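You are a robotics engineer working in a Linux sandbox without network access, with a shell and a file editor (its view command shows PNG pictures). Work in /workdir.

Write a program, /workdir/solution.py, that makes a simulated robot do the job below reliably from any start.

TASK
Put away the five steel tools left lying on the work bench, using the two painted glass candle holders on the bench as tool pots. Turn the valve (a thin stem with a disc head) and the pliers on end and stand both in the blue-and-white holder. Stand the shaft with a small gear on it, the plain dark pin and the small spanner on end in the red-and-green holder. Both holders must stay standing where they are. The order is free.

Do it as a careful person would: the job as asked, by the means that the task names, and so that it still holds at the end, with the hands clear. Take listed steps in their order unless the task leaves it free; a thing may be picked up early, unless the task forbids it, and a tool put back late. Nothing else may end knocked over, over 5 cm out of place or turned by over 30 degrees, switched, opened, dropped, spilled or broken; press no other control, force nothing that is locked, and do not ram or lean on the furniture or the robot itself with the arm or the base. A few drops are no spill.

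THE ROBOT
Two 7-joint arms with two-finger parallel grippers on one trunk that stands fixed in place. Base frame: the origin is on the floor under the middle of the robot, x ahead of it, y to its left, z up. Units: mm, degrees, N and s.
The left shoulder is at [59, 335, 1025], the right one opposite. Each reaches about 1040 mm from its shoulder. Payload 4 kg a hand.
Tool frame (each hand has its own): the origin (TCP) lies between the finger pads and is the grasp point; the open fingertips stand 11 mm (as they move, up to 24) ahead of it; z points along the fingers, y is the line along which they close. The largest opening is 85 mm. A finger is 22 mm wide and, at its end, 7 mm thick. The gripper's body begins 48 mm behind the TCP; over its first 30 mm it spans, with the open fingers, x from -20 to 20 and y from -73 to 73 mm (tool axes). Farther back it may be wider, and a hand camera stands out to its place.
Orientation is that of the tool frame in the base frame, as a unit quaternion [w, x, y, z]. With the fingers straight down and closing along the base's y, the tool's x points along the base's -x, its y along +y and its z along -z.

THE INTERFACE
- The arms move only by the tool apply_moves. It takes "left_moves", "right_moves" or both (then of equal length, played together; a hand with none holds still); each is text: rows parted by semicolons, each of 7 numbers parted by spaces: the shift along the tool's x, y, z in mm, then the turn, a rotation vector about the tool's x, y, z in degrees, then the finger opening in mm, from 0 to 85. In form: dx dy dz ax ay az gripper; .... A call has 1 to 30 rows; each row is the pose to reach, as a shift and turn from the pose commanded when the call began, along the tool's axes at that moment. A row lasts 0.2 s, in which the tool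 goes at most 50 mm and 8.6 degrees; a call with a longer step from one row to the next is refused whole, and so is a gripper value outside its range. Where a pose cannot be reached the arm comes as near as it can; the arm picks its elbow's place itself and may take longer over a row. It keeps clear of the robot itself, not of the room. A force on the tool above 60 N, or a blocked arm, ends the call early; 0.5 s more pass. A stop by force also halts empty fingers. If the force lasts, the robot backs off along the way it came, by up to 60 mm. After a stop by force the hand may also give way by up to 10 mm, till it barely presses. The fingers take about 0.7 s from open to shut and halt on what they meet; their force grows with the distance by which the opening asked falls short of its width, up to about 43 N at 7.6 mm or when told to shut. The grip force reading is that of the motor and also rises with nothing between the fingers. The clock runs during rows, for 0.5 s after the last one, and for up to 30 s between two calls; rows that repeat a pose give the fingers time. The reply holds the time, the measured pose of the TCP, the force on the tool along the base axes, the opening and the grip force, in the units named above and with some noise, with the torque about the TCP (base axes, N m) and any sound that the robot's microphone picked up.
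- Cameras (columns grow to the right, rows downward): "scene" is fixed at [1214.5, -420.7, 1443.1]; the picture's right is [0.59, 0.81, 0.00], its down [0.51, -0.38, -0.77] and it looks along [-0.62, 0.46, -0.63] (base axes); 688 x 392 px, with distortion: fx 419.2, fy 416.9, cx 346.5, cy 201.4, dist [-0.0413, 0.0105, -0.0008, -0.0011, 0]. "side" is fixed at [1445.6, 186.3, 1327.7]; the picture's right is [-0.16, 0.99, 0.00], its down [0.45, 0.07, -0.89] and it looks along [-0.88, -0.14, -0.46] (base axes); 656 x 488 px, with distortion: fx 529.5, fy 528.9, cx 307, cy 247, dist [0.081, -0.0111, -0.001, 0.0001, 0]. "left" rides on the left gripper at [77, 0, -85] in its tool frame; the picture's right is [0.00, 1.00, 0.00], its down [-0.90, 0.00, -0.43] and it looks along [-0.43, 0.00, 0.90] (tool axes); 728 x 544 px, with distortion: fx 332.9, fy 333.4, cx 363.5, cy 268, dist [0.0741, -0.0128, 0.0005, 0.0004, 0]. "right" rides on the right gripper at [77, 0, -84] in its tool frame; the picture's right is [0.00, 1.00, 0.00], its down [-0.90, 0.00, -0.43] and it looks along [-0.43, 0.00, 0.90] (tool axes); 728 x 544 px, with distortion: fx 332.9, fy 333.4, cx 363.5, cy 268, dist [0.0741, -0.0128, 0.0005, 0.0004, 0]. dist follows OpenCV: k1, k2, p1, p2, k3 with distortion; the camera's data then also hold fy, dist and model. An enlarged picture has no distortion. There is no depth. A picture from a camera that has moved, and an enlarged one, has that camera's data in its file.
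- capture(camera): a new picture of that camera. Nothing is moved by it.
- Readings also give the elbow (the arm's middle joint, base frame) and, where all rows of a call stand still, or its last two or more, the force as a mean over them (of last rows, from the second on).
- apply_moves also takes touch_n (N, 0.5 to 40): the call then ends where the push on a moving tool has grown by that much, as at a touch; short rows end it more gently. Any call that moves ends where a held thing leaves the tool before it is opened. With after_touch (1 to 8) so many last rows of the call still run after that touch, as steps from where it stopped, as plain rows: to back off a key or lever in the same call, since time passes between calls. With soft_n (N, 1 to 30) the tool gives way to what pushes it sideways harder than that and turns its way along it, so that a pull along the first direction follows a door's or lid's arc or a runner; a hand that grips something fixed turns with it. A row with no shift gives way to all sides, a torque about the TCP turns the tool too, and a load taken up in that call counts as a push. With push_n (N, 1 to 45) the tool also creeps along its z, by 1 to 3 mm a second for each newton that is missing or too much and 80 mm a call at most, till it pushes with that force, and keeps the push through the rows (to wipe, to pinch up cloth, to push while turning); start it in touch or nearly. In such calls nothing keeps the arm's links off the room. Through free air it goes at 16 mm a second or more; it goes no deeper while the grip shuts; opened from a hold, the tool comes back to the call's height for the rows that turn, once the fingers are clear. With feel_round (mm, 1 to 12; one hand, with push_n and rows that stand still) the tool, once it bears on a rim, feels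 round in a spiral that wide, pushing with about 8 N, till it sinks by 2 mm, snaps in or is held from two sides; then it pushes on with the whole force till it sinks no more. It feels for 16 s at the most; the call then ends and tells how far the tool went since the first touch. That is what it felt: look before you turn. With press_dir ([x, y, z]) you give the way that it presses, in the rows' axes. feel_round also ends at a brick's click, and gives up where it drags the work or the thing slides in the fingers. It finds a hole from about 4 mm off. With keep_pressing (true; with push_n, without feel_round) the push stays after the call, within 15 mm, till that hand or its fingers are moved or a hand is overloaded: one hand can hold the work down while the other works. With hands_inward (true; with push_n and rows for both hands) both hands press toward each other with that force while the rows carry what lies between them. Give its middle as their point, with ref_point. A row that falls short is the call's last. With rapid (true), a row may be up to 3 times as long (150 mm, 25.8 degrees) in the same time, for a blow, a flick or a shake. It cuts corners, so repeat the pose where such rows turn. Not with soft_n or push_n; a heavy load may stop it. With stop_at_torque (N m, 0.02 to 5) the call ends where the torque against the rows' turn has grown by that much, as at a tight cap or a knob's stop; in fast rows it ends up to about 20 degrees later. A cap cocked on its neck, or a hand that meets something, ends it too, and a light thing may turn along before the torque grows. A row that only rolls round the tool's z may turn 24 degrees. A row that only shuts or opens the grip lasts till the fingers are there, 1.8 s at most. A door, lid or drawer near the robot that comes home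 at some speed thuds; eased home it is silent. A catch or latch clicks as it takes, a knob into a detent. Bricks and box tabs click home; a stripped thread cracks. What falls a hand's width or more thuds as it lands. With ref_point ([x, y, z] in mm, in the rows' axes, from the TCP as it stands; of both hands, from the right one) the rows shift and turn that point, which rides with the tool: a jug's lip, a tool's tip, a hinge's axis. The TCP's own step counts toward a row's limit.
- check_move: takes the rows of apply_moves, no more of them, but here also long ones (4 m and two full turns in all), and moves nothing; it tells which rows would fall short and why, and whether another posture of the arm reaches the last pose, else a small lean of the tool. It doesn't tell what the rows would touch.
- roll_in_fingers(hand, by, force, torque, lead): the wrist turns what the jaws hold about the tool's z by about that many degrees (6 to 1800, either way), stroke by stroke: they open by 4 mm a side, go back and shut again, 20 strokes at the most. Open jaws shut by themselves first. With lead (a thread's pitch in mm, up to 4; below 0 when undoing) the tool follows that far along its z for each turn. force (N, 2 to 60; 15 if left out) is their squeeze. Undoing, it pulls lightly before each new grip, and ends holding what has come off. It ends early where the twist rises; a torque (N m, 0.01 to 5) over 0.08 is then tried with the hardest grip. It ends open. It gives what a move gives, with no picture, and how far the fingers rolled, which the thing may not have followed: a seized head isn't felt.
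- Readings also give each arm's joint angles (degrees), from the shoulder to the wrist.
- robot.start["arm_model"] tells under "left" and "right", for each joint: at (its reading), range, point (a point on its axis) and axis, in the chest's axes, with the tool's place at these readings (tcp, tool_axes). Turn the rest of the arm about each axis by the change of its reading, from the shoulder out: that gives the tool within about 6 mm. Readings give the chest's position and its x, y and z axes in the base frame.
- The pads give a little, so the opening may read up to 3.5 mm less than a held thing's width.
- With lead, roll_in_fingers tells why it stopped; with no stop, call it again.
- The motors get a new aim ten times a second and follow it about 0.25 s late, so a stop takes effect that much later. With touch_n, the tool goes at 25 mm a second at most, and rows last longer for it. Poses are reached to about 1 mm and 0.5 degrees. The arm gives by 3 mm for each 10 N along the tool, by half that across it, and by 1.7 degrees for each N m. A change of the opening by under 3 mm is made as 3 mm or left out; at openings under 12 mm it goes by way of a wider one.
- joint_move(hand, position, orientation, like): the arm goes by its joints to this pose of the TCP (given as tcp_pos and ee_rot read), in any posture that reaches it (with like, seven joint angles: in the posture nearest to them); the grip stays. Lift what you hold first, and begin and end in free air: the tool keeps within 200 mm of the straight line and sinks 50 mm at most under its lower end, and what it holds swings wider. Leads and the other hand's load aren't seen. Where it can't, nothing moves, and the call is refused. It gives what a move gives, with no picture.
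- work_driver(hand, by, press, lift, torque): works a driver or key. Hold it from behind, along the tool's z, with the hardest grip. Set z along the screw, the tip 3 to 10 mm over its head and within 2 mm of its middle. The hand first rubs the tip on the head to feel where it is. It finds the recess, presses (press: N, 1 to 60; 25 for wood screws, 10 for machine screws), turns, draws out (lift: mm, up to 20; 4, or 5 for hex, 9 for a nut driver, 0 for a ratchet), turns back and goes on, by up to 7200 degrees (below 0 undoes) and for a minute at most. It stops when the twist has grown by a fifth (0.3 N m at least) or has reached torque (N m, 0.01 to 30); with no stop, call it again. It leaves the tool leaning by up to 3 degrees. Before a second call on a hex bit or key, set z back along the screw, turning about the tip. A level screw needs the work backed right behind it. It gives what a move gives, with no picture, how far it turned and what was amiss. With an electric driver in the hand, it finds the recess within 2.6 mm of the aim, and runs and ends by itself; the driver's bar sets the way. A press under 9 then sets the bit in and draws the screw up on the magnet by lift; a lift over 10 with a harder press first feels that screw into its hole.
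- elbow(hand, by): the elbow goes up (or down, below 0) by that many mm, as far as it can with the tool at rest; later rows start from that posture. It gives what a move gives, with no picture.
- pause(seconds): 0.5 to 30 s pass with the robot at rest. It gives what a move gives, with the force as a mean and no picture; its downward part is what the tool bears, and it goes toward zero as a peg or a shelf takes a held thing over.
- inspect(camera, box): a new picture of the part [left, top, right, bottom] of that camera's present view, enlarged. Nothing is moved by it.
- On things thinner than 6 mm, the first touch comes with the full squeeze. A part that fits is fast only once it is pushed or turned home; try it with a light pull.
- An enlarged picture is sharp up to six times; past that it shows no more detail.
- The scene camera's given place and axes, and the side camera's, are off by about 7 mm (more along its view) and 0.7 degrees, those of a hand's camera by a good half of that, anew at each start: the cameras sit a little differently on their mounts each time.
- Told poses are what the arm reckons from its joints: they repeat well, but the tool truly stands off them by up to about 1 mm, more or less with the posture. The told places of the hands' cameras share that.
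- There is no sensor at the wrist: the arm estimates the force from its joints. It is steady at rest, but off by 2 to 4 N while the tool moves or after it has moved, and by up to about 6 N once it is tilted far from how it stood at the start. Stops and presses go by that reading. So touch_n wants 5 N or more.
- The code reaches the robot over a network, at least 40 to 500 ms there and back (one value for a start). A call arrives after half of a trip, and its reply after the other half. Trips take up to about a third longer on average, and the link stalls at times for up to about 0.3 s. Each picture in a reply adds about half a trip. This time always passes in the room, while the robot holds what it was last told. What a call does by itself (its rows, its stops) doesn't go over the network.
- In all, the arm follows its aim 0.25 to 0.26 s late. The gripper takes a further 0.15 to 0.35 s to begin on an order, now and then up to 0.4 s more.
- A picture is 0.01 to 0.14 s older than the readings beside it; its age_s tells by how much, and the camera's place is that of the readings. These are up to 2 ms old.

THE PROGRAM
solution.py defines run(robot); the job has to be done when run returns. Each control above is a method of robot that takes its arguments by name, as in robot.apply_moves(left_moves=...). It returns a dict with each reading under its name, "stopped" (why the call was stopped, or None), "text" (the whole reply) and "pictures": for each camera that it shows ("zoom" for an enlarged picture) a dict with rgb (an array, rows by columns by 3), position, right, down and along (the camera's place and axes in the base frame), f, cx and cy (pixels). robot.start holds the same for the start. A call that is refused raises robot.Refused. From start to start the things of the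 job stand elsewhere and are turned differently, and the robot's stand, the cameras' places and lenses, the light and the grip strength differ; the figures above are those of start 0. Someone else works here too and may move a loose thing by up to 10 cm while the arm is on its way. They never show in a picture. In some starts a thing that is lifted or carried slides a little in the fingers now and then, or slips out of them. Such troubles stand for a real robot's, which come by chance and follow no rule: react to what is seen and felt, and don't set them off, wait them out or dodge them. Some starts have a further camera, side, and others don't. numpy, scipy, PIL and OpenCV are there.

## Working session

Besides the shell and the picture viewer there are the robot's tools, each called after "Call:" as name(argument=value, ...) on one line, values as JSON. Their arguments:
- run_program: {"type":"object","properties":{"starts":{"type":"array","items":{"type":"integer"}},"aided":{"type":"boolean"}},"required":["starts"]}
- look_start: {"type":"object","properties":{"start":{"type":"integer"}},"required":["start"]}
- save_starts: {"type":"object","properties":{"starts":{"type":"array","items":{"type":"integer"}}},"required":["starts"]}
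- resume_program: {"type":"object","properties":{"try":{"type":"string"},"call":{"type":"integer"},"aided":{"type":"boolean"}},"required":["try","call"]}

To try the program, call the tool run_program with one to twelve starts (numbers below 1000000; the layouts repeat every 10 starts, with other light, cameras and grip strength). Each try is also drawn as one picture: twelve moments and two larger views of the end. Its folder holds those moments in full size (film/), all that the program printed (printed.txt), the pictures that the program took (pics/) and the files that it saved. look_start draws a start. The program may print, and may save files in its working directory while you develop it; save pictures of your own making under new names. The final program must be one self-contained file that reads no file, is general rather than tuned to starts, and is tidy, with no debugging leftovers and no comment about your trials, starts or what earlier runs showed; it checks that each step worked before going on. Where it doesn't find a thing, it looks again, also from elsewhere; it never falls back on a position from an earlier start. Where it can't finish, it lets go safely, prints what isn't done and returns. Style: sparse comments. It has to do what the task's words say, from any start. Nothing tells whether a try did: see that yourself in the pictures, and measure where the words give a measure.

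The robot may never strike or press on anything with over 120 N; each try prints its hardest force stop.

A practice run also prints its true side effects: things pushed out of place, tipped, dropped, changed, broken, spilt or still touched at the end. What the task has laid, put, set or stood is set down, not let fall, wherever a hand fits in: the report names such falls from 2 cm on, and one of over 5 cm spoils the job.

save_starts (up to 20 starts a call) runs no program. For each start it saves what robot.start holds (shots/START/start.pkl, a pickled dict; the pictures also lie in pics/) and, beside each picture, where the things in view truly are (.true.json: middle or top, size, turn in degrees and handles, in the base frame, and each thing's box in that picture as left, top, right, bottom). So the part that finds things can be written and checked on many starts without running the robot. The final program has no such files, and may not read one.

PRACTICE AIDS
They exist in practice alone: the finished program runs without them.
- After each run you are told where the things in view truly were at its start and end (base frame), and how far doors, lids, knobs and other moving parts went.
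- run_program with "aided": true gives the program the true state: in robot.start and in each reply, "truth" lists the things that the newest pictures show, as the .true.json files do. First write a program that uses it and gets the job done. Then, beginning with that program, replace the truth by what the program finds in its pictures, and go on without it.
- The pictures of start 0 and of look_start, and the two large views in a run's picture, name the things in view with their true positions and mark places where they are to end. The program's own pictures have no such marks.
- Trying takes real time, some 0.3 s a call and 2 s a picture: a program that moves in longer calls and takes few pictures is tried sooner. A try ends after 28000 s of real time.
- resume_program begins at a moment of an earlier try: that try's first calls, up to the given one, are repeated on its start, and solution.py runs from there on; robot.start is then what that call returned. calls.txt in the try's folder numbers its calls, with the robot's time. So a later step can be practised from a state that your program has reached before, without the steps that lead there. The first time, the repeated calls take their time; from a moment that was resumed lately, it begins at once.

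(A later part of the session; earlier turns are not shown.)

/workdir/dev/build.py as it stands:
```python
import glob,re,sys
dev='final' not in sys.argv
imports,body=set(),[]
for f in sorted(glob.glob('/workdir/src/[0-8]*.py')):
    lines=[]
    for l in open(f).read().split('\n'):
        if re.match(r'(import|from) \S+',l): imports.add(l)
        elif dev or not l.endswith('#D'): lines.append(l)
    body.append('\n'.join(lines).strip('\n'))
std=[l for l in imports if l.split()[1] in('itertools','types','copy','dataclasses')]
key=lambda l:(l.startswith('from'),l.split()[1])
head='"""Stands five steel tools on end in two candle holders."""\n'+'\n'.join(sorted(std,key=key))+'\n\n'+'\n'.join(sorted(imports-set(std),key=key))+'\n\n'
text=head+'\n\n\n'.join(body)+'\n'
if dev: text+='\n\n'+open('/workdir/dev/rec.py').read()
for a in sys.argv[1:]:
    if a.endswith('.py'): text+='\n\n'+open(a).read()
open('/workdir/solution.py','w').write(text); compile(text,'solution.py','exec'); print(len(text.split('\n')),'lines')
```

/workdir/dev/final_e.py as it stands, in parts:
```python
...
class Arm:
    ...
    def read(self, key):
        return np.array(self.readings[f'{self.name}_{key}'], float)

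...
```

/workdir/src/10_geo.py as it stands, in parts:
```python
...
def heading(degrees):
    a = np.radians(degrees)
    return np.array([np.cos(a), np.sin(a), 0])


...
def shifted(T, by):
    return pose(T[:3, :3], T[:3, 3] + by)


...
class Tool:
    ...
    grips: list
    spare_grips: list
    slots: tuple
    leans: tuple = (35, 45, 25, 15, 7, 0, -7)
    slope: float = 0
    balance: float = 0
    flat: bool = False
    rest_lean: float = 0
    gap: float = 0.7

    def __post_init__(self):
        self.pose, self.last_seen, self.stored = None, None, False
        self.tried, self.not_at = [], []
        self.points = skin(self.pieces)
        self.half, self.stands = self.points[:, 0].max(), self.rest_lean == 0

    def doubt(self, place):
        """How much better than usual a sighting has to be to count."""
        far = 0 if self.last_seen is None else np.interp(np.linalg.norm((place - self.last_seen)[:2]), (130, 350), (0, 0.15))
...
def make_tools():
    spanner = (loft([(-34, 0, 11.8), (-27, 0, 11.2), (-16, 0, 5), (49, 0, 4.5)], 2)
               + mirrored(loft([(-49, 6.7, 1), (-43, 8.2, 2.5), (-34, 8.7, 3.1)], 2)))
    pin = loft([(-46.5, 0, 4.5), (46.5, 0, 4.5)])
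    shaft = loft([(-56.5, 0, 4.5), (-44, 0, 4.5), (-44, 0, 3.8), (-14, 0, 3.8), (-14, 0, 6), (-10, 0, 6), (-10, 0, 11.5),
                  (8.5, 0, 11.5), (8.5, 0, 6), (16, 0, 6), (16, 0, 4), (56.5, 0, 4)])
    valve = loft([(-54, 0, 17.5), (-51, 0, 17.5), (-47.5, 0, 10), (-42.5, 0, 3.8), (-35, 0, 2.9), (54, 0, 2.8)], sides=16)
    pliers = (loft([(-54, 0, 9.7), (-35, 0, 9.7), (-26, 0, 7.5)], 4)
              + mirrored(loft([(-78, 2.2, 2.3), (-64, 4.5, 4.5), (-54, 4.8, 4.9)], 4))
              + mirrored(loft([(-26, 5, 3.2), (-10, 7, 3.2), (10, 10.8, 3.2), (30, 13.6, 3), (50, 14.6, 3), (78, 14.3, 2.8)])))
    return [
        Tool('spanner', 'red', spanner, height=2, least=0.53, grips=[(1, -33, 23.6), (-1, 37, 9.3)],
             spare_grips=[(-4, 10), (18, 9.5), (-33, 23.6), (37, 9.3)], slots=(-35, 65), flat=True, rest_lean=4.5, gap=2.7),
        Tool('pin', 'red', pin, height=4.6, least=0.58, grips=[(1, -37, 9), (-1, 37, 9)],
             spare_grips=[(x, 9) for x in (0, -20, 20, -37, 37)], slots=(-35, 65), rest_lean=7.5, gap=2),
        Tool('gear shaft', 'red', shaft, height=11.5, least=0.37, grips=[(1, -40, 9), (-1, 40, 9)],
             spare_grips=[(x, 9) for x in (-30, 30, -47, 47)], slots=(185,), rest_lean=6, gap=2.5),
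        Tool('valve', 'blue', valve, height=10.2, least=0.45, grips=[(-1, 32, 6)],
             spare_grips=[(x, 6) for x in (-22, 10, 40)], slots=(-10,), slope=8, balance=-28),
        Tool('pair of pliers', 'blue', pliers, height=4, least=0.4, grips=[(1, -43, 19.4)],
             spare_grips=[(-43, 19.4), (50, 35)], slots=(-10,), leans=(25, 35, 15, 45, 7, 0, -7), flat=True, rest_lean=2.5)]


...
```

Call:
resume_program(try="046_start335", call=104, aided=true)

```text
start 335: the program ran to its end; ended at 300 s after 24 calls; force stops 0; side effects: none; picture: runs/051_start335/film.png
truly, at the start (base frame, mm): engine valve middle [772.0, 54.0, 810.0], turned 32.0 degrees; candle holder top [622.0, -62.0, 806.0], turned -175.0 degrees; pinion shaft middle [664.0, 200.0, 812.0], turned -90.0 degrees; candle holder top [764.0, -126.0, 806.0], turned 98.0 degrees; steel drift pin middle [733.0, -400.0, 805.0], turned -90.0 degrees; old spanner middle [671.0, -300.0, 802.0], turned -90.0 degrees; pair of pliers middle [702.0, 323.0, 804.0], turned -90.0 degrees; painted candle holder middle [622.0, -62.0, 837.0], turned -113.0 degrees; painted candle holder middle [764.0, -126.0, 837.0], turned 167.0 degrees; pliers handle middle [688.0, 315.0, 805.0], turned to -0.0 degrees (shut 0.0, open 28.0)
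truly, at the end (base frame, mm): engine valve middle [772.0, 54.0, 810.0], turned 32.0 degrees; candle holder top [622.0, -62.0, 806.0], turned -175.0 degrees; pinion shaft middle [664.0, 200.0, 812.0], turned -90.0 degrees; candle holder top [764.0, -126.0, 806.0], turned 98.0 degrees; steel drift pin middle [781.0, -137.0, 853.0], turned 110.0 degrees; old spanner middle [777.0, -102.0, 855.0], turned 155.0 degrees; pair of pliers middle [702.0, 323.0, 804.0], turned -90.0 degrees; painted candle holder middle [764.0, -126.0, 837.0], turned 167.0 degrees; painted candle holder middle [622.0, -62.0, 837.0], turned -113.0 degrees; care card middle [885.0, 78.0, 801.0], turned -90.0 degrees; leather key fob middle [900.0, -60.0, 803.0], turned -90.0 degrees; brown fob rivet middle [900.0, -45.0, 810.0], slid to 0.0 (shut 0.0, open 3.0); brown fob key ring middle [900.0, -18.0, 803.0], turned to -0.1 degrees (shut -120.0, open 120.0); corded bracelet middle [900.0, -240.0, 808.0], turned -90.0 degrees; strap drawer middle [757.0, -100.0, 669.0], slid to 0.0 (shut 0.0, open 320.0); teal fob key ring middle [965.0, -18.0, 803.0], turned to -0.1 degrees (shut -120.0, open 120.0)
truly, parts that move: pliers handle turns from 0 (shut) to 28 (open) degrees: -0 at the start, -0 to -0 on the way, -0 at the end; tag drawer slides from 0 (shut) to 320 (open) mm: 0 at the start, 0 to 0 on the way, 0 at the end; press lever turns from 0 (shut) to 63 (open) degrees: -0 at the start, -0 to -0 on the way, -0 at the end; press ram slides from 0 (shut) to 30 (open) mm: 0 at the start, 0 to 0 on the way, 0 at the end; brown fob key ring turns from -120 (shut) to 120 (open) degrees: -0.1 at the start, -0.1 to -0.1 on the way, -0.1 at the end; brown fob rivet slides from 0 (shut) to 3 (open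) mm: 0 at the start, 0 to 0 on the way, 0 at the end; teal fob key ring turns from -120 (shut) to 120 (open) degrees: -0.1 at the start, -0.1 to -0.1 on the way, -0.1 at the end; teal fob rivet slides from 0 (shut) to 3 (open) mm: 0 at the start, 0 to 0 on the way, 0 at the end
start (8.8, [1.3, 0.0, 1.7]) [('ste', [784.0, -138.0, 853.0], 8), ('old', [777.0, -102.0, 855.0], 5)]
mv 4 0.0 (8.8, [1.8, -2.3, -1.1]) [('ste', [783.0, -138.0, 856.0], 8), ('old', [777.0, -102.0, 855.0], 5)]
mv 7 0.0 (8.8, [-0.7, -1.7, 1.7]) [('ste', [782.0, -137.0, 858.0], 1), ('old', [777.0, -102.0, 855.0], 5)]
mv 12 0.0 (8.8, [-0.9, -0.1, 3.0]) [('ste', [782.0, -137.0, 853.0], 1), ('old', [777.0, -102.0, 855.0], 5)]
mv 0 6.1 (8.8, [-0.7, 0.1, 2.3]) [('ste', [782.0, -137.0, 853.0], 1), ('old', [777.0, -102.0, 855.0], 5)]
mv 0 9.2 (9.6, [-0.8, 0.0, 2.3]) [('ste', [781.0, -137.0, 853.0], 0), ('old', [777.0, -102.0, 855.0], 5)]
mv 0 12.3 (12.0, [-0.6, 0.0, 2.2]) [('ste', [781.0, -137.0, 853.0], 0), ('old', [777.0, -102.0, 855.0], 5)]
mv 0 15.4 (15.1, [-0.5, 0.0, 2.2]) [('ste', [781.0, -137.0, 853.0], 0), ('old', [777.0, -102.0, 855.0], 5)]
mv 0 24.0 (24.0, [-0.8, 0.1, 2.1]) [('ste', [781.0, -137.0, 853.0], 0), ('old', [777.0, -102.0, 855.0], 5)]
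mv 50 24.0 (24.0, [1.0, -2.7, 1.6]) [('ste', [781.0, -137.0, 853.0], 0), ('old', [777.0, -102.0, 855.0], 5)]
pause (24.0, [1.1, -2.7, 1.6]) [('ste', [781.0, -137.0, 853.0], 0), ('old', [777.0, -102.0, 855.0], 5)]
pause (24.0, [1.0, -2.8, 1.8]) [('ste', [781.0, -137.0, 853.0], 0), ('old', [777.0, -102.0, 855.0], 5)]
```

```bash
cd /workdir; grep -n "stands\|rest_lean" src/*.py | cut -c1-190; sed -n '/^def fit_standing/,/^$/p' src/40_find.py
```

```text
src/10_geo.py:78:    rest_lean: float = 0
src/10_geo.py:85:        self.half, self.stands = self.points[:, 0].max(), self.rest_lean == 0
src/10_geo.py:108:             spare_grips=[(-4, 10), (18, 9.5), (-33, 23.6), (37, 9.3)], slots=(-35, 65), flat=True, rest_lean=4.5, gap=2.7),
src/10_geo.py:110:             spare_grips=[(x, 9) for x in (0, -20, 20, -37, 37)], slots=(-35, 65), rest_lean=7.5, gap=2),
src/10_geo.py:112:             spare_grips=[(x, 9) for x in (-30, 30, -47, 47)], slots=(185,), rest_lean=6, gap=2.5),
src/10_geo.py:116:             spare_grips=[(-43, 19.4), (50, 35)], slots=(-10,), leans=(25, 35, 15, 45, 7, 0, -7), flat=True, rest_lean=2.5)]
src/50_plan.py:21:    """What stands in the way, as it is known now."""
src/50_plan.py:109:    The foot stands near the wall, since a tool that leans far slides on the glass."""
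src/50_plan.py:112:    twists = (0,) if tool.stands else [way + by for way in (0, 180) for by in (0, 15, -15, 30, -30, 50, -50)]
src/50_plan.py:113:    for more, twist in itertools.product((0,) if tool.stands else (0, 3, 6), twists):
src/50_plan.py:114:        up = turn([0, 1, 0], tool.rest_lean + more) @ UP
src/50_plan.py:121:        yield shifted(T, -7 * heading(0) if tool.stands else shifts[np.argmax(gaps < tool.gap) - 1]), askew / (20 if tool.flat else 35) + more / 1.5
src/50_plan.py:138:    taken = [bearing(rise_of(t.pose)) for t in inside if not t.stands]
src/50_plan.py:162:        for inward in (0, -5) if tool.stands else (2, 6, 11):
src/60_job.py:106:        """Finds a holder, where it was or else anywhere; what stands in it goes along."""
def fit_standing(view, tool, holder):
    """Fits a released tool, which may have swung round on the rim or slid to a flatter lean: (quality, pose)."""
    rings = view.project(holder.pieces[0] + holder.centre).astype(np.int32)
    wall = np.zeros(view.free.shape, np.uint8)
    cv2.fillConvexPoly(wall, cv2.convexHull(rings.reshape(-1, 2)), 1)
    cv2.fillConvexPoly(wall, cv2.convexHull(rings[-1]), 0)
    view.free *= 1 - wall
    up = rise_of(tool.pose)
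    foot = tool.pose[:3, 3] - tool.half * up - holder.centre
    outward, depth = unit(foot * [1, 1, 0]), holder.HEIGHT - holder.FLOOR
    lean = np.degrees(np.arctan2(up @ outward, up[2]))
```

```bash
cd /workdir; python3 - <<'E'
import re
def sub(f,a,b):
    s=open(f).read(); assert s.count(a)==1,(f,a); open(f,'w').write(s.replace(a,b))
sub('src/10_geo.py',"    gap: float = 0.7\n","    gap: float = 0.7\n    off_centre: float = np.inf\n")
sub('src/10_geo.py',"rest_lean=7.5, gap=2)","rest_lean=1, gap=2, off_centre=20.5)")
sub('src/10_geo.py',"slope=8, balance=-28)","slope=8, balance=-28, off_centre=-7)")
sub('src/50_plan.py',"        yield shifted(T, -7 * heading(0) if tool.stands else shifts[np.argmax(gaps < tool.gap) - 1]), askew / (20 if tool.flat else 35) + more / 1.5",
"        shift = min(tool.off_centre, shifts[np.argmax(gaps < tool.gap) - 1, 0])\n        yield shifted(T, shift * heading(0)), askew / (20 if tool.flat else 35) + more / 1.5")
E
sed -n '/^def fit_standing/,/^def /p' src/40_find.py | tail -22; python3 dev/build.py
```

```text
    cv2.fillConvexPoly(wall, cv2.convexHull(rings[-1]), 0)
    view.free *= 1 - wall
    up = rise_of(tool.pose)
    foot = tool.pose[:3, 3] - tool.half * up - holder.centre
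    outward, depth = unit(foot * [1, 1, 0]), holder.HEIGHT - holder.FLOOR
    lean = np.degrees(np.arctan2(up @ outward, up[2]))

    def place(x):
        slide = depth * (np.tan(np.radians(lean + x[:, 1])) - np.tan(np.radians(lean))) - x[:, 2]
        R, swing = turn(np.cross(UP, outward), x[:, 1]), turn(UP, x[:, 0])
        middle = foot - slide[:, None] * outward + R @ up * tool.half
        return poses_of(swing @ R @ tool.pose[:3, :3], holder.centre + (swing @ middle[..., None])[..., 0])

    def attempt(swing, more):
        x, quality, seen = fit([view], tool.pieces, place, [swing, more, 2], [30, 6, 4], [5, 2, 2], 'change', 0.004)
        log('standing', x, round(quality, 2), round(seen, 2))  #D
        return quality * min(1, seen / 0.2), place(x[None])[0]

    best = max((attempt(0, more) for more in (2, 18, 34)), key=lambda f: f[0])
    if best[0] < 0.8:
        best = max([best] + [attempt(swing, 34) for swing in range(60, 360, 60)], key=lambda f: f[0])
    return best
1569 lines
```

Call:
run_program(starts=[335,320,321,310,342,343,344,346,347,348], aided=true)

```text
start 335: the program ran to its end; ended at 502 s after 244 calls; force stops 0; side effects: none; picture: runs/052_start335/film.png
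truly, at the start (base frame, mm): engine valve middle [772.0, 54.0, 810.0], turned 32.0 degrees; candle holder top [622.0, -62.0, 806.0], turned -175.0 degrees; pinion shaft middle [664.0, 200.0, 812.0], turned -90.0 degrees; candle holder top [764.0, -126.0, 806.0], turned 98.0 degrees; steel drift pin middle [733.0, -400.0, 805.0], turned -90.0 degrees; old spanner middle [671.0, -300.0, 802.0], turned -90.0 degrees; pair of pliers middle [702.0, 323.0, 804.0], turned -90.0 degrees; painted candle holder middle [622.0, -62.0, 837.0], turned -113.0 degrees; painted candle holder middle [764.0, -126.0, 837.0], turned 167.0 degrees; pliers handle middle [688.0, 315.0, 805.0], turned to -0.0 degrees (shut 0.0, open 28.0)
truly, at the end (base frame, mm): engine valve middle [615.0, -62.0, 860.0], turned -174.0 degrees; candle holder top [623.0, -62.0, 806.0], turned -176.0 degrees; pinion shaft middle [744.0, -129.0, 862.0], turned 96.0 degrees; candle holder top [764.0, -126.0, 806.0], turned 98.0 degrees; steel drift pin middle [780.0, -139.0, 853.0], turned 88.0 degrees; old spanner middle [777.0, -102.0, 855.0], turned 155.0 degrees; pair of pliers middle [648.0, -75.0, 884.0], turned 74.0 degrees; pliers handle middle [651.0, -67.0, 898.0], turned to 0.0 degrees (shut 0.0, open 28.0)
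truly, parts that move: pliers handle turns from 0 (shut) to 28 (open) degrees: -0 at the start, -0 to 0.3 on the way, 0 at the end; tag drawer slides from 0 (shut) to 320 (open) mm: 0 at the start, 0 to 0 on the way, 0 at the end; press lever turns from 0 (shut) to 63 (open) degrees: -0 at the start, -0 to -0 on the way, -0 at the end; burnishing wheel turns from 0 (shut) to 360 (open) degrees: -0 at the start, -0 to -0 on the way, -0 at the end; brown fob key ring turns from -120 (shut) to 120 (open) degrees: -0.1 at the start, -0.1 to -0.1 on the way, -0.1 at the end; brown fob rivet slides from 0 (shut) to 3 (open) mm: 0 at the start, 0 to 0 on the way, 0 at the end; teal fob key ring turns from -120 (shut) to 120 (open) degrees: -0.1 at the start, -0.1 to -0.1 on the way, -0.1 at the end; teal fob rivet slides from 0 (shut) to 3 (open) mm: 0 at the start, 0 to 0 on the way, 0 at the end
Setback: the pair of pliers slipped.

start 320: the program ran to its end; ended at 548 s after 281 calls; force stops 0; side effects: none; picture: runs/052_start320/film.png
truly, at the start (base frame, mm): engine valve middle [822.0, 154.0, 810.0], turned 32.0 degrees; candle holder top [706.0, 33.0, 806.0], turned 123.0 degrees; pinion shaft middle [714.0, 300.0, 812.0], turned -90.0 degrees; candle holder top [834.0, -175.0, 806.0], turned -142.0 degrees; steel drift pin middle [783.0, -300.0, 805.0], turned -90.0 degrees; old spanner middle [721.0, -200.0, 802.0], turned -90.0 degrees; pair of pliers middle [752.0, 424.0, 804.0], turned -90.0 degrees; painted candle holder middle [706.0, 33.0, 837.0], turned -175.0 degrees
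truly, at the end (base frame, mm): engine valve middle [697.0, 35.0, 860.0], turned -173.0 degrees; candle holder top [706.0, 33.0, 806.0], turned 123.0 degrees; pinion shaft middle [813.0, -175.0, 862.0], turned -31.0 degrees; candle holder top [834.0, -175.0, 806.0], turned -142.0 degrees; steel drift pin middle [850.0, -183.0, 853.0], turned 81.0 degrees; old spanner middle [846.0, -151.0, 855.0], turned 154.0 degrees; pair of pliers middle [732.0, 25.0, 884.0], turned 85.0 degrees
truly, parts that move: pliers handle turns from 0 (shut) to 28 (open) degrees: -0 at the start, -0 to -0 on the way, 0 at the end; brown fob key ring turns from -120 (shut) to 120 (open) degrees: -0.1 at the start, -0.1 to -0.1 on the way, -0.1 at the end; brown fob rivet slides from 0 (shut) to 3 (open) mm: 0 at the start, 0 to 0 on the way, 0 at the end; tag drawer slides from 0 (shut) to 320 (open) mm: 0 at the start, 0 to 0 on the way, 0 at the end; burnisher switch turns from 0 (shut) to 60 (open) degrees: 0 at the start, 0 to 0 on the way, 0 at the end; tool drawer slides from 0 (shut) to 320 (open) mm: 0 at the start, 0 to 0 on the way, 0 at the end; burnishing wheel turns from 0 (shut) to 360 (open) degrees: -0 at the start, -0 to -0 on the way, -0 at the end; strap drawer slides from 0 (shut) to 320 (open) mm: 0 at the start, 0 to 0 on the way, 0 at the end
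Setback: the spanner is not where it was.
Setback: the gear shaft slipped.
Setback: the valve slipped.

start 321: the program ran to its end; ended at 477 s after 226 calls; force stops 0; side effects: none; picture: runs/052_start321/film.png
truly, at the start (base frame, mm): engine valve middle [822.0, 103.0, 810.0], turned 32.0 degrees; candle holder top [773.0, -92.0, 806.0], turned -179.0 degrees; pinion shaft middle [714.0, 250.0, 812.0], turned -90.0 degrees; candle holder top [846.0, -234.0, 806.0], turned -128.0 degrees; steel drift pin middle [783.0, -350.0, 805.0], turned -90.0 degrees; old spanner middle [721.0, -250.0, 802.0], turned -90.0 degrees; pair of pliers middle [752.0, 373.0, 804.0], turned -90.0 degrees; painted candle holder middle [773.0, -92.0, 837.0], turned -117.0 degrees; painted candle holder middle [846.0, -234.0, 837.0], turned -58.0 degrees
truly, at the end (base frame, mm): engine valve middle [768.0, -91.0, 860.0], turned -168.0 degrees; candle holder top [774.0, -92.0, 806.0], turned -179.0 degrees; pinion shaft middle [826.0, -236.0, 862.0], turned 64.0 degrees; candle holder top [846.0, -234.0, 806.0], turned -128.0 degrees; steel drift pin middle [852.0, -217.0, 853.0], turned 143.0 degrees; old spanner middle [869.0, -251.0, 855.0], turned 50.0 degrees; pair of pliers middle [798.0, -104.0, 884.0], turned 75.0 degrees
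truly, parts that move: pliers handle turns from 0 (shut) to 28 (open) degrees: -0 at the start, -0 to 0.1 on the way, 0 at the end; tag drawer slides from 0 (shut) to 320 (open) mm: 0 at the start, 0 to 0 on the way, 0 at the end; press lever turns from 0 (shut) to 63 (open) degrees: -0 at the start, -0 to -0 on the way, -0 at the end; burnisher switch turns from 0 (shut) to 60 (open) degrees: 0 at the start, 0 to 0 on the way, 0 at the end; burnishing wheel turns from 0 (shut) to 360 (open) degrees: -0 at the start, -0 to -0 on the way, -0 at the end; strap drawer slides from 0 (shut) to 320 (open) mm: 0 at the start, 0 to 0 on the way, 0 at the end; teal fob key ring turns from -120 (shut) to 120 (open) degrees: -0.1 at the start, -0.1 to -0.1 on the way, -0.1 at the end; tool drawer slides from 0 (shut) to 320 (open) mm: 0 at the start, 0 to 0 on the way, 0 at the end

start 310: the program ran to its end; ended at 444 s after 229 calls; force stops 0; side effects: none; picture: runs/052_start310/film.png
truly, at the start (base frame, mm): engine valve middle [822.0, 153.0, 810.0], turned 32.0 degrees; candle holder top [706.0, 33.0, 806.0], turned 123.0 degrees; pinion shaft middle [714.0, 300.0, 812.0], turned -90.0 degrees; candle holder top [834.0, -175.0, 806.0], turned -142.0 degrees; steel drift pin middle [783.0, -300.0, 805.0], turned -90.0 degrees; old spanner middle [721.0, -200.0, 802.0], turned -90.0 degrees; pair of pliers middle [752.0, 423.0, 804.0], turned -90.0 degrees; painted candle holder middle [706.0, 33.0, 837.0], turned -175.0 degrees; painted candle holder middle [834.0, -175.0, 837.0], turned -73.0 degrees; pliers handle middle [738.0, 415.0, 805.0], turned to -0.0 degrees (shut 0.0, open 28.0)
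truly, at the end (base frame, mm): engine valve middle [698.0, 34.0, 860.0], turned -173.0 degrees; candle holder top [706.0, 33.0, 806.0], turned 123.0 degrees; pinion shaft middle [813.0, -175.0, 862.0], turned 87.0 degrees; candle holder top [834.0, -175.0, 806.0], turned -142.0 degrees; steel drift pin middle [853.0, -183.0, 853.0], turned 85.0 degrees; old spanner middle [846.0, -151.0, 855.0], turned 155.0 degrees; pair of pliers middle [732.0, 25.0, 884.0], turned 85.0 degrees
truly, parts that move: pliers handle turns from 0 (shut) to 28 (open) degrees: -0 at the start, -0 to -0 on the way, 0 at the end; brown fob key ring turns from -120 (shut) to 120 (open) degrees: -0.1 at the start, -0.1 to -0.1 on the way, -0.1 at the end; brown fob rivet slides from 0 (shut) to 3 (open) mm: 0 at the start, 0 to 0 on the way, 0 at the end; tag drawer slides from 0 (shut) to 320 (open) mm: 0 at the start, 0 to 0 on the way, 0 at the end; burnisher switch turns from 0 (shut) to 60 (open) degrees: 0 at the start, 0 to 0 on the way, 0 at the end; press lever turns from 0 (shut) to 63 (open) degrees: -0 at the start, -0 to -0 on the way, -0 at the end; strap drawer slides from 0 (shut) to 320 (open) mm: 0 at the start, 0 to 0 on the way, 0 at the end; teal fob rivet slides from 0 (shut) to 3 (open) mm: 0 at the start, 0 to 0 on the way, 0 at the end

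start 342: the program ran to its end; ended at 1885 s after 779 calls; force stops 0; side effects: none; picture: runs/052_start342/film.png
truly, at the start (base frame, mm): engine valve middle [722.0, 104.0, 810.0], turned 32.0 degrees; candle holder top [633.0, -45.0, 806.0], turned -123.0 degrees; pinion shaft middle [614.0, 250.0, 812.0], turned -90.0 degrees; candle holder top [733.0, -266.0, 806.0], turned -125.0 degrees; steel drift pin middle [683.0, -350.0, 805.0], turned -90.0 degrees; old spanner middle [621.0, -250.0, 802.0], turned -90.0 degrees; pair of pliers middle [652.0, 373.0, 804.0], turned -90.0 degrees; painted candle holder middle [633.0, -45.0, 837.0], turned -60.0 degrees; pliers handle middle [638.0, 365.0, 805.0], turned to -0.0 degrees (shut 0.0, open 28.0); painted candle holder middle [733.0, -266.0, 837.0], turned -55.0 degrees; care card middle [835.0, 128.0, 801.0], turned -90.0 degrees; brown fob key ring middle [850.0, 32.0, 803.0], turned to -0.1 degrees (shut -120.0, open 120.0); brown fob rivet middle [850.0, 5.0, 810.0], slid to 0.0 (shut 0.0, open 3.0); leather key fob middle [850.0, -10.0, 803.0], turned -90.0 degrees
truly, at the end (base frame, mm): engine valve middle [722.0, 104.0, 810.0], turned 32.0 degrees; candle holder top [633.0, -45.0, 806.0], turned -123.0 degrees; pinion shaft middle [614.0, 250.0, 812.0], turned -90.0 degrees; steel drift pin middle [683.0, -350.0, 805.0], turned -90.0 degrees; old spanner middle [621.0, -250.0, 802.0], turned -90.0 degrees; pair of pliers middle [652.0, 373.0, 804.0], turned -90.0 degrees; pliers handle middle [638.0, 365.0, 805.0], turned to -0.0 degrees (shut 0.0, open 28.0); painted candle holder middle [733.0, -266.0, 837.0], turned -55.0 degrees
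truly, parts that move: pliers handle turns from 0 (shut) to 28 (open) degrees: -0 at the start, -0 to -0 on the way, -0 at the end; brown fob key ring turns from -120 (shut) to 120 (open) degrees: -0.1 at the start, -0.1 to -0.1 on the way, -0.1 at the end; brown fob rivet slides from 0 (shut) to 3 (open) mm: 0 at the start, 0 to 0 on the way, 0 at the end; press lever turns from 0 (shut) to 63 (open) degrees: -0 at the start, -0 to -0 on the way, -0 at the end; burnishing wheel turns from 0 (shut) to 360 (open) degrees: -0 at the start, -0 to -0 on the way, -0 at the end; burnisher switch turns from 0 (shut) to 60 (open) degrees: 0 at the start, 0 to 0 on the way, 0 at the end; press ram slides from 0 (shut) to 30 (open) mm: 0 at the start, 0 to 0 on the way, 0 at the end; teal fob key ring turns from -120 (shut) to 120 (open) degrees: -0.1 at the start, -0.1 to -0.1 on the way, -0.1 at the end
 the fingers did not come down on the bench.
Setback: the fingers did not come down on the bench.
Setback: the fingers did not come down on the bench.
Setback: the fingers did not come down on the bench.
Setback: the fingers did not come down on the bench.
Setback: the fingers did not come down on the bench.
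Setback: the fingers did not come down on the bench.
Setback: the fingers did not come down on the bench.
Setback: the fingers did not come down on the bench.
Setback: the fingers did not come down on the bench.
Setback: the fingers did not come down on the bench.
Setback: the fingers did not come down on the bench.
Setback: the fingers did not come down on the bench.
Setback: the fingers did not come down on the bench.
Setback: the fingers did not come down on the bench.
Setback: the fingers did not come down on the bench.
Setback: the fingers did not come down on the bench.
Setback: the fingers did not come down on the bench.
Setback: the fingers did not come down on the bench.
Setback: the fingers did not come down on the bench.
Setback: the fingers did not come down on the bench.
Setback: the fingers did not come down on the bench.
Setback: the fingers did not come down on the bench.
Setback: the fingers did not come down on the bench.
Setback: the fingers did not come down on the bench.
Setback: the fingers did not come down on the bench.
Setback: the fingers did not come down on the bench.
Setback: no clear way for the left arm.
Setback: the fingers did not come down on the bench.
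Setback: the fingers did not come down on the bench.
Setback: the fingers did not come down on the bench.
Setback: the fingers did not come down on the bench.
Setback: the fingers did not come down on the bench.
Setback: the fingers did not come down on the bench.
Setback: the fingers did not come down on the bench.
Setback: the fingers did not come down on the bench.
Setback: the fingers did not come down on the bench.
Setback: the fingers did not come down on the bench.
Setback: the fingers did not come down on the bench.
The spanner is not known to be in its holder: the fingers did not come down on the bench.
The pin is not known to be in its holder: the fingers did not come down on the bench.
The gear shaft is not known to be in its holder: the fingers did not come down on the bench.
The valve is not known to be in its holder: the fingers did not come down on the bench.
The pair of pliers is not known to be in its holder: the fingers did not come down on the bench.

start 343: the program ran to its end; ended at 656 s after 317 calls; force stops 0; side effects: none; picture: runs/052_start343/film.png
truly, at the start (base frame, mm): engine valve middle [772.0, 154.0, 810.0], turned 32.0 degrees; candle holder top [642.0, 28.0, 806.0], turned -87.0 degrees; pinion shaft middle [664.0, 300.0, 812.0], turned -90.0 degrees; candle holder top [794.0, -161.0, 806.0], turned 53.0 degrees; steel drift pin middle [733.0, -300.0, 805.0], turned -90.0 degrees; old spanner middle [671.0, -200.0, 802.0], turned -90.0 degrees; pair of pliers middle [702.0, 423.0, 804.0], turned -90.0 degrees; painted candle holder middle [642.0, 28.0, 837.0], turned -25.0 degrees; painted candle holder middle [794.0, -161.0, 837.0], turned 122.0 degrees
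truly, at the end (base frame, mm): engine valve middle [635.0, 28.0, 860.0], turned -173.0 degrees; candle holder top [643.0, 28.0, 806.0], turned -86.0 degrees; pinion shaft middle [774.0, -163.0, 862.0], turned 96.0 degrees; candle holder top [794.0, -160.0, 806.0], turned 52.0 degrees; steel drift pin middle [807.0, -143.0, 853.0], turned -168.0 degrees; old spanner middle [816.0, -176.0, 855.0], turned 54.0 degrees; pair of pliers middle [669.0, 22.0, 884.0], turned 85.0 degrees
truly, parts that move: pliers handle turns from 0 (shut) to 28 (open) degrees: -0 at the start, -0 to 0.1 on the way, 0.1 at the end; brown fob key ring turns from -120 (shut) to 120 (open) degrees: -0.1 at the start, -0.1 to -0.1 on the way, -0.1 at the end; brown fob rivet slides from 0 (shut) to 3 (open) mm: 0 at the start, 0 to 0 on the way, 0 at the end; burnisher switch turns from 0 (shut) to 60 (open) degrees: 0 at the start, 0 to 0 on the way, 0 at the end; press lever turns from 0 (shut) to 63 (open) degrees: -0 at the start, -0 to -0 on the way, -0 at the end; strap drawer slides from 0 (shut) to 320 (open) mm: 0 at the start, 0 to 0 on the way, 0 at the end; teal fob rivet slides from 0 (shut) to 3 (open) mm: 0 at the start, 0 to 0 on the way, 0 at the end; kitchen scale tare button slides from 0 (shut) to 2 (open) mm: -0 at the start, -0 to -0 on the way, -0 at the end
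Setback: the spanner slipped.
Setback: the fingers missed the pin.
Setback: the pin is gone from its place.
Setback: the pair of pliers slipped.

start 344: the program ran to its end; ended at 465 s after 232 calls; force stops 0; side effects: none; picture: runs/052_start344/film.png
truly, at the start (base frame, mm): engine valve middle [772.0, 104.0, 810.0], turned 32.0 degrees; candle holder top [634.0, -25.0, 806.0], turned 169.0 degrees; pinion shaft middle [664.0, 250.0, 812.0], turned -90.0 degrees; candle holder top [797.0, -91.0, 806.0], turned -87.0 degrees; steel drift pin middle [733.0, -350.0, 805.0], turned -90.0 degrees; old spanner middle [671.0, -250.0, 802.0], turned -90.0 degrees; pair of pliers middle [702.0, 373.0, 804.0], turned -90.0 degrees; painted candle holder middle [634.0, -25.0, 837.0], turned -129.0 degrees; pliers handle middle [688.0, 365.0, 805.0], turned to -0.0 degrees (shut 0.0, open 28.0); painted candle holder middle [797.0, -91.0, 837.0], turned -17.0 degrees
truly, at the end (base frame, mm): engine valve middle [628.0, -25.0, 860.0], turned -172.0 degrees; candle holder top [634.0, -26.0, 806.0], turned 170.0 degrees; pinion shaft middle [777.0, -93.0, 862.0], turned 95.0 degrees; candle holder top [797.0, -91.0, 806.0], turned -87.0 degrees; steel drift pin middle [815.0, -100.0, 853.0], turned 81.0 degrees; old spanner middle [809.0, -67.0, 855.0], turned 157.0 degrees; pair of pliers middle [658.0, -37.0, 884.0], turned 75.0 degrees
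truly, parts that move: pliers handle turns from 0 (shut) to 28 (open) degrees: -0 at the start, -0 to -0 on the way, 0 at the end; tag drawer slides from 0 (shut) to 320 (open) mm: 0 at the start, 0 to 0 on the way, 0 at the end; brown fob key ring turns from -120 (shut) to 120 (open) degrees: -0.1 at the start, -0.1 to -0.1 on the way, -0.1 at the end; press lever turns from 0 (shut) to 63 (open) degrees: -0 at the start, -0 to -0 on the way, -0 at the end; burnishing wheel turns from 0 (shut) to 360 (open) degrees: -0 at the start, -0 to -0 on the way, -0 at the end; burnisher switch turns from 0 (shut) to 60 (open) degrees: 0 at the start, 0 to 0 on the way, 0 at the end; teal fob key ring turns from -120 (shut) to 120 (open) degrees: -0.1 at the start, -0.1 to -0.1 on the way, -0.1 at the end; teal fob rivet slides from 0 (shut) to 3 (open) mm: 0 at the start, 0 to 0 on the way, 0 at the end

start 346: the program ran to its end; ended at 544 s after 246 calls; force stops 0; side effects: none; picture: runs/052_start346/film.png
truly, at the start (base frame, mm): engine valve middle [772.0, 104.0, 810.0], turned 32.0 degrees; candle holder top [676.0, 6.0, 806.0], turned -136.0 degrees; pinion shaft middle [664.0, 250.0, 812.0], turned -90.0 degrees; candle holder top [770.0, -137.0, 806.0], turned 39.0 degrees; steel drift pin middle [733.0, -350.0, 805.0], turned -90.0 degrees; old spanner middle [671.0, -250.0, 802.0], turned -90.0 degrees; pair of pliers middle [702.0, 373.0, 804.0], turned -90.0 degrees; pliers handle middle [688.0, 365.0, 805.0], turned to -0.0 degrees (shut 0.0, open 28.0); painted candle holder middle [676.0, 6.0, 837.0], turned -74.0 degrees
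truly, at the end (base frame, mm): engine valve middle [668.0, 7.0, 860.0], turned -173.0 degrees; candle holder top [676.0, 6.0, 806.0], turned -136.0 degrees; pinion shaft middle [749.0, -138.0, 862.0], turned 94.0 degrees; candle holder top [770.0, -137.0, 806.0], turned 39.0 degrees; steel drift pin middle [788.0, -146.0, 853.0], turned 167.0 degrees; old spanner middle [784.0, -113.0, 855.0], turned 148.0 degrees; pair of pliers middle [701.0, -4.0, 884.0], turned 75.0 degrees
truly, parts that move: pliers handle turns from 0 (shut) to 28 (open) degrees: -0 at the start, -0 to 0.1 on the way, 0 at the end; tag drawer slides from 0 (shut) to 320 (open) mm: 0 at the start, 0 to 0 on the way, 0 at the end; brown fob key ring turns from -120 (shut) to 120 (open) degrees: -0.1 at the start, -0.1 to -0.1 on the way, -0.1 at the end; press lever turns from 0 (shut) to 63 (open) degrees: -0 at the start, -0 to -0 on the way, -0 at the end; burnishing wheel turns from 0 (shut) to 360 (open) degrees: -0 at the start, -0 to -0 on the way, -0 at the end; burnisher switch turns from 0 (shut) to 60 (open) degrees: 0 at the start, 0 to 0 on the way, 0 at the end; brown fob rivet slides from 0 (shut) to 3 (open) mm: 0 at the start, 0 to 0 on the way, 0 at the end; teal fob key ring turns from -120 (shut) to 120 (open) degrees: -0.1 at the start, -0.1 to -0.1 on the way, -0.1 at the end
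Setback: the fingers missed the pin.

start 347: the program ran to its end; ended at 447 s after 234 calls; force stops 0; side effects: none; picture: runs/052_start347/film.png
truly, at the start (base frame, mm): engine valve middle [722.0, 54.0, 810.0], turned 32.0 degrees; candle holder top [721.0, -152.0, 806.0], turned -88.0 degrees; pinion shaft middle [614.0, 200.0, 812.0], turned -90.0 degrees; candle holder top [750.0, -298.0, 806.0], turned 32.0 degrees; steel drift pin middle [683.0, -400.0, 805.0], turned -90.0 degrees; old spanner middle [621.0, -300.0, 802.0], turned -90.0 degrees; pair of pliers middle [652.0, 324.0, 804.0], turned -90.0 degrees; pliers handle middle [638.0, 315.0, 805.0], turned to -0.0 degrees (shut 0.0, open 28.0)
truly, at the end (base frame, mm): engine valve middle [713.0, -151.0, 860.0], turned -173.0 degrees; candle holder top [721.0, -152.0, 806.0], turned -88.0 degrees; pinion shaft middle [730.0, -299.0, 862.0], turned 92.0 degrees; candle holder top [750.0, -298.0, 806.0], turned 32.0 degrees; steel drift pin middle [758.0, -280.0, 853.0], turned 138.0 degrees; old spanner middle [773.0, -312.0, 855.0], turned 60.0 degrees; pair of pliers middle [744.0, -164.0, 884.0], turned 75.0 degrees; painted candle holder middle [750.0, -298.0, 837.0], turned 102.0 degrees; pliers handle middle [747.0, -156.0, 898.0], turned to 0.0 degrees (shut 0.0, open 28.0); painted candle holder middle [721.0, -152.0, 837.0], turned -26.0 degrees
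truly, parts that move: pliers handle turns from 0 (shut) to 28 (open) degrees: -0 at the start, -0 to -0 on the way, 0 at the end; tag drawer slides from 0 (shut) to 320 (open) mm: 0 at the start, 0 to 0 on the way, 0 at the end; press lever turns from 0 (shut) to 63 (open) degrees: -0 at the start, -0 to -0 on the way, -0 at the end; burnishing wheel turns from 0 (shut) to 360 (open) degrees: -0 at the start, -0 to -0 on the way, -0 at the end; press ram slides from 0 (shut) to 30 (open) mm: 0 at the start, 0 to 0 on the way, 0 at the end; brown fob key ring turns from -120 (shut) to 120 (open) degrees: -0.1 at the start, -0.1 to -0.1 on the way, -0.1 at the end; brown fob rivet slides from 0 (shut) to 3 (open) mm: 0 at the start, 0 to 0 on the way, 0 at the end; teal fob key ring turns from -120 (shut) to 120 (open) degrees: -0.1 at the start, -0.1 to -0.1 on the way, -0.1 at the end

start 348: the program ran to its end; ended at 497 s after 232 calls; force stops 0; side effects: none; picture: runs/052_start348/film.png
truly, at the start (base frame, mm): engine valve middle [772.0, 104.0, 810.0], turned 32.0 degrees; candle holder top [687.0, -41.0, 806.0], turned -112.0 degrees; pinion shaft middle [664.0, 250.0, 812.0], turned -90.0 degrees; candle holder top [793.0, -247.0, 806.0], turned 108.0 degrees; steel drift pin middle [733.0, -350.0, 805.0], turned -90.0 degrees; old spanner middle [671.0, -250.0, 802.0], turned -90.0 degrees; pair of pliers middle [702.0, 374.0, 804.0], turned -90.0 degrees; painted candle holder middle [687.0, -41.0, 837.0], turned -49.0 degrees; pliers handle middle [688.0, 365.0, 805.0], turned to -0.0 degrees (shut 0.0, open 28.0)
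truly, at the end (base frame, mm): engine valve middle [680.0, -41.0, 860.0], turned -173.0 degrees; candle holder top [688.0, -41.0, 806.0], turned -111.0 degrees; pinion shaft middle [773.0, -250.0, 862.0], turned 85.0 degrees; candle holder top [793.0, -247.0, 806.0], turned 108.0 degrees; steel drift pin middle [810.0, -257.0, 853.0], turned 81.0 degrees; old spanner middle [804.0, -224.0, 855.0], turned 154.0 degrees; pair of pliers middle [712.0, -51.0, 884.0], turned 76.0 degrees; painted candle holder middle [793.0, -247.0, 837.0], turned 178.0 degrees
truly, parts that move: pliers handle turns from 0 (shut) to 28 (open) degrees: -0 at the start, -0 to -0 on the way, 0 at the end; tag drawer slides from 0 (shut) to 320 (open) mm: 0 at the start, 0 to 0 on the way, 0 at the end; brown fob key ring turns from -120 (shut) to 120 (open) degrees: -0.1 at the start, -0.1 to -0.1 on the way, -0.1 at the end; press lever turns from 0 (shut) to 63 (open) degrees: -0 at the start, -0 to -0 on the way, -0 at the end; burnishing wheel turns from 0 (shut) to 360 (open) degrees: -0 at the start, -0 to -0 on the way, -0 at the end; burnisher switch turns from 0 (shut) to 60 (open) degrees: 0 at the start, 0 to 0 on the way, 0 at the end; teal fob key ring turns from -120 (shut) to 120 (open) degrees: -0.1 at the start, -0.1 to -0.1 on the way, -0.1 at the end; strap drawer slides from 0 (shut) to 320 (open) mm: 0 at the start, 0 to 0 on the way, 0 at the end
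```

```bash
cd /workdir; head -30 runs/052_start342/log.txt | cut -c1-200; grep "| touch" runs/052_start342/log.txt | cut -c1-150 | head -8; echo; for f in runs/0*/log.txt; do grep -m1 "| bench" $f | awk '{printf "%s ", $4}'; done; echo; sed -n '/^class Calibration/,/^class /p' src/30_view.py
```

```text
0 0| travel left 1 [-46.  19. -61.  88.  20.  65. 168.] [ 539.  331. 1093.]
2 3| travel left 1 [-12.  48. -35.  34.  22.  88. 103.] [ 736.  335. 1078.]
4 7| travel left 1 [-26.   6. -34.  99.   8.  50. -11.] [ 528.  300. 1090.]
6 14| travel right 1 [-46.  19. -61.  88.  20.  65. 168.] [ 539. -331. 1093.]
8 16| travel right 1 [-12.  48. -35.  34.  22.  88. 103.] [ 736. -335. 1078.]
10 20| travel right 1 [-26.   6. -34.  99.   8.  50. -11.] [ 528. -300. 1090.]
12 26| travel left 1 [  3.  31. -34.  73.  22.  59. -13.] [ 624.   87. 1052.]
14 29| travel left 1 [-51.  -3. -34. 106. -10.  53.  21.] [ 466.  400. 1090.]
15 32| travel right 1 [  3.  31. -34.  73.  22.  59. -13.] [ 624.  -87. 1052.]
17 34| travel right 1 [-51.  -2. -34. 106. -10.  53.  21.] [ 466. -400. 1090.]
18 37| bench 790.98 [  0.8  -4.8   4.   -0.4   0.1  -0.1  -1.7  -0.1   2.5   0.3   0.1  -0.5 791. ]
18 37| holder lost 0
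18 37| holder red 0.67 [ 736.3 -266.3  791. ] err[ 3.3 -0.3]
18 37| holder lost 0
18 37| holder blue 0.52 [636.9 -45.  791. ] err[3.9 0. ]
18 37| spot pair of pliers 0.81 [656.  369.1 795. ] 0.0 err[ 4.  -3.9 -9. ] tilt 89/0
18 37| spot pin 0.65 [ 687.9 -350.5  795.6] -0.2 err[ 4.9 -0.5 -9.4] tilt 90/0
18 37| spot spanner 0.63 [ 625.5 -250.8  793. ] 0.1 err[ 4.5 -0.8 -9. ] tilt 90/0
18 37| spot valve 0.54 [725.  102.7 801.2] 92.1 err[ 3.  -1.3 -8.8] tilt 82/8
18 37| spot gear shaft 0.49 [617.  249.9 802.5] -0.4 err[ 3.  -0.1 -9.5] tilt 90/0
18 37| PLAN spanner right (1, -33, 23.6, 35, 1, 0, 0) 0.0 1.3
18 37| travel right 2 [-14.  26. -36. 123. -88. -23.  81.] [ 562. -251.  904.]
20 64| post 4.2 [   0. -260. -150.] [0.6 0.8 0. ]
20 64| travel left 3 [ -2.  75. -35.  43. -49.  64. 107.] [736. -72. 957.]
24 71| spot spanner 1.03 [ 626. -251.  793.] -0.1 err[ 5. -1. -9.] tilt 90/0
27 80| touch 800.24 stopped in row 10 (right hand): the force on the tool changed by as much as was asked; the commanded pose now lies on the row's line, as far along as the tool got [ 1.2 -1.1  2.1]
28 81| TROUBLE the fingers did not come down on the bench 
30 85| PLAN spanner left (1, -33, 23.6, 35, 1, 0, 0) 0.0 1.2
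30 85| travel right 2 [-51.  -2. -34. 106. -10.  53.  21.] [ 466. -400. 1090.]
32 91| travel left 3 [  50.   63.  -35.   45. -113.  -72.   96.] [ 562. -251.  904.]
27 80| touch 800.24 stopped in row 10 (right hand): the force on the tool changed by as much as was asked; the commanded pose now lies on the row's li
42 119| touch 800.11 stopped in row 14 (left hand): the force on the tool changed by as much as was asked; the commanded pose now lies on the row's li
60 170| touch 800.38 stopped in row 9 (right hand): the force on the tool changed by as much as was asked; the commanded pose now lies on the row's li
69 190| touch 800.3 stopped in row 10 (right hand): the force on the tool changed by as much as was asked; the commanded pose now lies on the row's li
85 231| touch 800.09 stopped in row 14 (left hand): the force on the tool changed by as much as was asked; the commanded pose now lies on the row's li
101 281| touch 800.48 stopped in row 10 (right hand): the force on the tool changed by as much as was asked; the commanded pose now lies on the row's 
111 305| touch 800.04 stopped in row 10 (right hand): the force on the tool changed by as much as was asked; the commanded pose now lies on the row's 
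121 326| touch 800.42 stopped in row 9 (right hand): the force on the tool changed by as much as was asked; the commanded pose now lies on the row's l

802.64 801.19 802.46 800.63 801.75 800.76 802.44 801.32 799.3 800.28 800.04 797.63 796.88 801.97 800.42 801.63 798.36 800.52 799.34 798.88 801.94 797.55 800.49 802.32 799.8 798.21 800.5 799.58 800.01 797.26 803.07 800.16 799.09 801.88 798.7 797.57 802.92 800.86 799.58 801.31 799.73 801.85 799.65 801.89 800.1 801.28 801.14 796.37 804.19 800.02 799.1 799.31 800.89 801.54 801.47 800.83 795.98 799.25 797.51 801.29 803.44 800.29 799.93 803.13 800.16 800.79 802.73 803.56 803.69 800.76 800.31 804.13 799.1 801.45 803.34 803.68 802.55 799.9 799.46 802.61 800.05 798.85 801.72 802.63 799.34 800.55 799.31 800.36 797.3 802.75 801.24 803.48 799.9 801.6 800.36 803.76 798.97 800.32 803.69 799.55 801.12 797.9 799.82 800.53 800.0 798.55 797.9 799.71 799.73 790.98 799.82 802.68 801.62 798.77 800.88 
class Calibration:
    """Both hand cameras' mounts and the bench's height, from patches of the bench seen in several views."""
    SPREAD = np.tile([3, 3, 6, 0.5, 0.5, 0.5], 2)

    def __init__(self, views):
        self.views = views
        self.x = np.r_[np.zeros(12), max(np.arange(680., 921, 8), key=self.agreement)]
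        for reach, scale in ((20, 2.0), (6, 0.6), (3, 0.35)):
            self.match(reach)
            self.fit(scale)

    def mount(self, hand):
        return self.x[:6] if hand == 'left' else self.x[6:12]

    def agreement(self, z):
        maps = [texture(v, grid(np.arange(560, 960, 4.), np.arange(-560, 560, 4.), z), 1.2) for v in self.views]
        t = np.array([np.clip(m, -0.1, 0.1) * seen for m, seen in maps])
        own = (t ** 2).sum(0)
        return (t.sum(0) ** 2 - own).sum() / ((own * (sum(seen.astype(int) for _, seen in maps) - 1)).sum() + 1e-9)

    def match(self, reach, half=14):
        points = grid(np.arange(480, 1000.), np.arange(-650, 650.), self.x[12])
        maps = [texture(v, points, 1.0) for v in self.views]
        wide = half + reach
        inner = [cv2.erode(seen.astype(np.uint8), np.ones((2 * wide + 3,) * 2, np.uint8), borderValue=0) for _, seen in maps]
        self.pairs = []
        for a, b in ((a, b) for a in range(len(maps)) for b in range(a)):
            corners = cv2.goodFeaturesToTrack(np.clip(maps[a][0], -0.08, 0.08), 60, 0.01, 18, mask=inner[a] & inner[b], blockSize=11)
            found = []
            for j, i in [] if corners is None else corners[:, 0].astype(int):
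                score = cv2.matchTemplate(maps[b][0][i - wide:i + wide + 1, j - wide:j + wide + 1],
                                          maps[a][0][i - half:i + half + 1, j - half:j + half + 1], cv2.TM_CCOEFF_NORMED)
                m, n = np.unravel_index(score.argmax(), score.shape)
                if score[m, n] > 0.7 and 0 < m < 2 * reach and 0 < n < 2 * reach:
                    shift = [m - reach + peak(score[m - 1:m + 2, n]), n - reach + peak(score[m, n - 1:n + 2]), 0]
                    found.append((points[i, j], points[i, j] + shift))
            if found:
                found, va, vb = np.array(found), self.views[a], self.views[b]
                self.pairs.append((va, va.rays(found[:, 0]), vb, vb.rays(found[:, 1])))
        if sum(len(p[1]) for p in self.pairs) < 60:
            raise Trouble('the bench top was not found')

    def fit(self, scale=0.35, felt_height=None):
        def misfit(x):
            self.x = x if felt_height is None else np.r_[x[:12], felt_height]
            for v in self.views:
                v.set_mount(self.mount(v.hand))
            gaps = [(va.on_plane(ra, self.x[12]) - vb.on_plane(rb, self.x[12])).ravel() for va, ra, vb, rb in self.pairs]
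            return np.concatenate(gaps + [x[:12] / self.SPREAD * scale * 0.5])

        misfit(least_squares(misfit, self.x, loss='cauchy', f_scale=scale, x_scale=np.r_[self.SPREAD, 4]).x)
```

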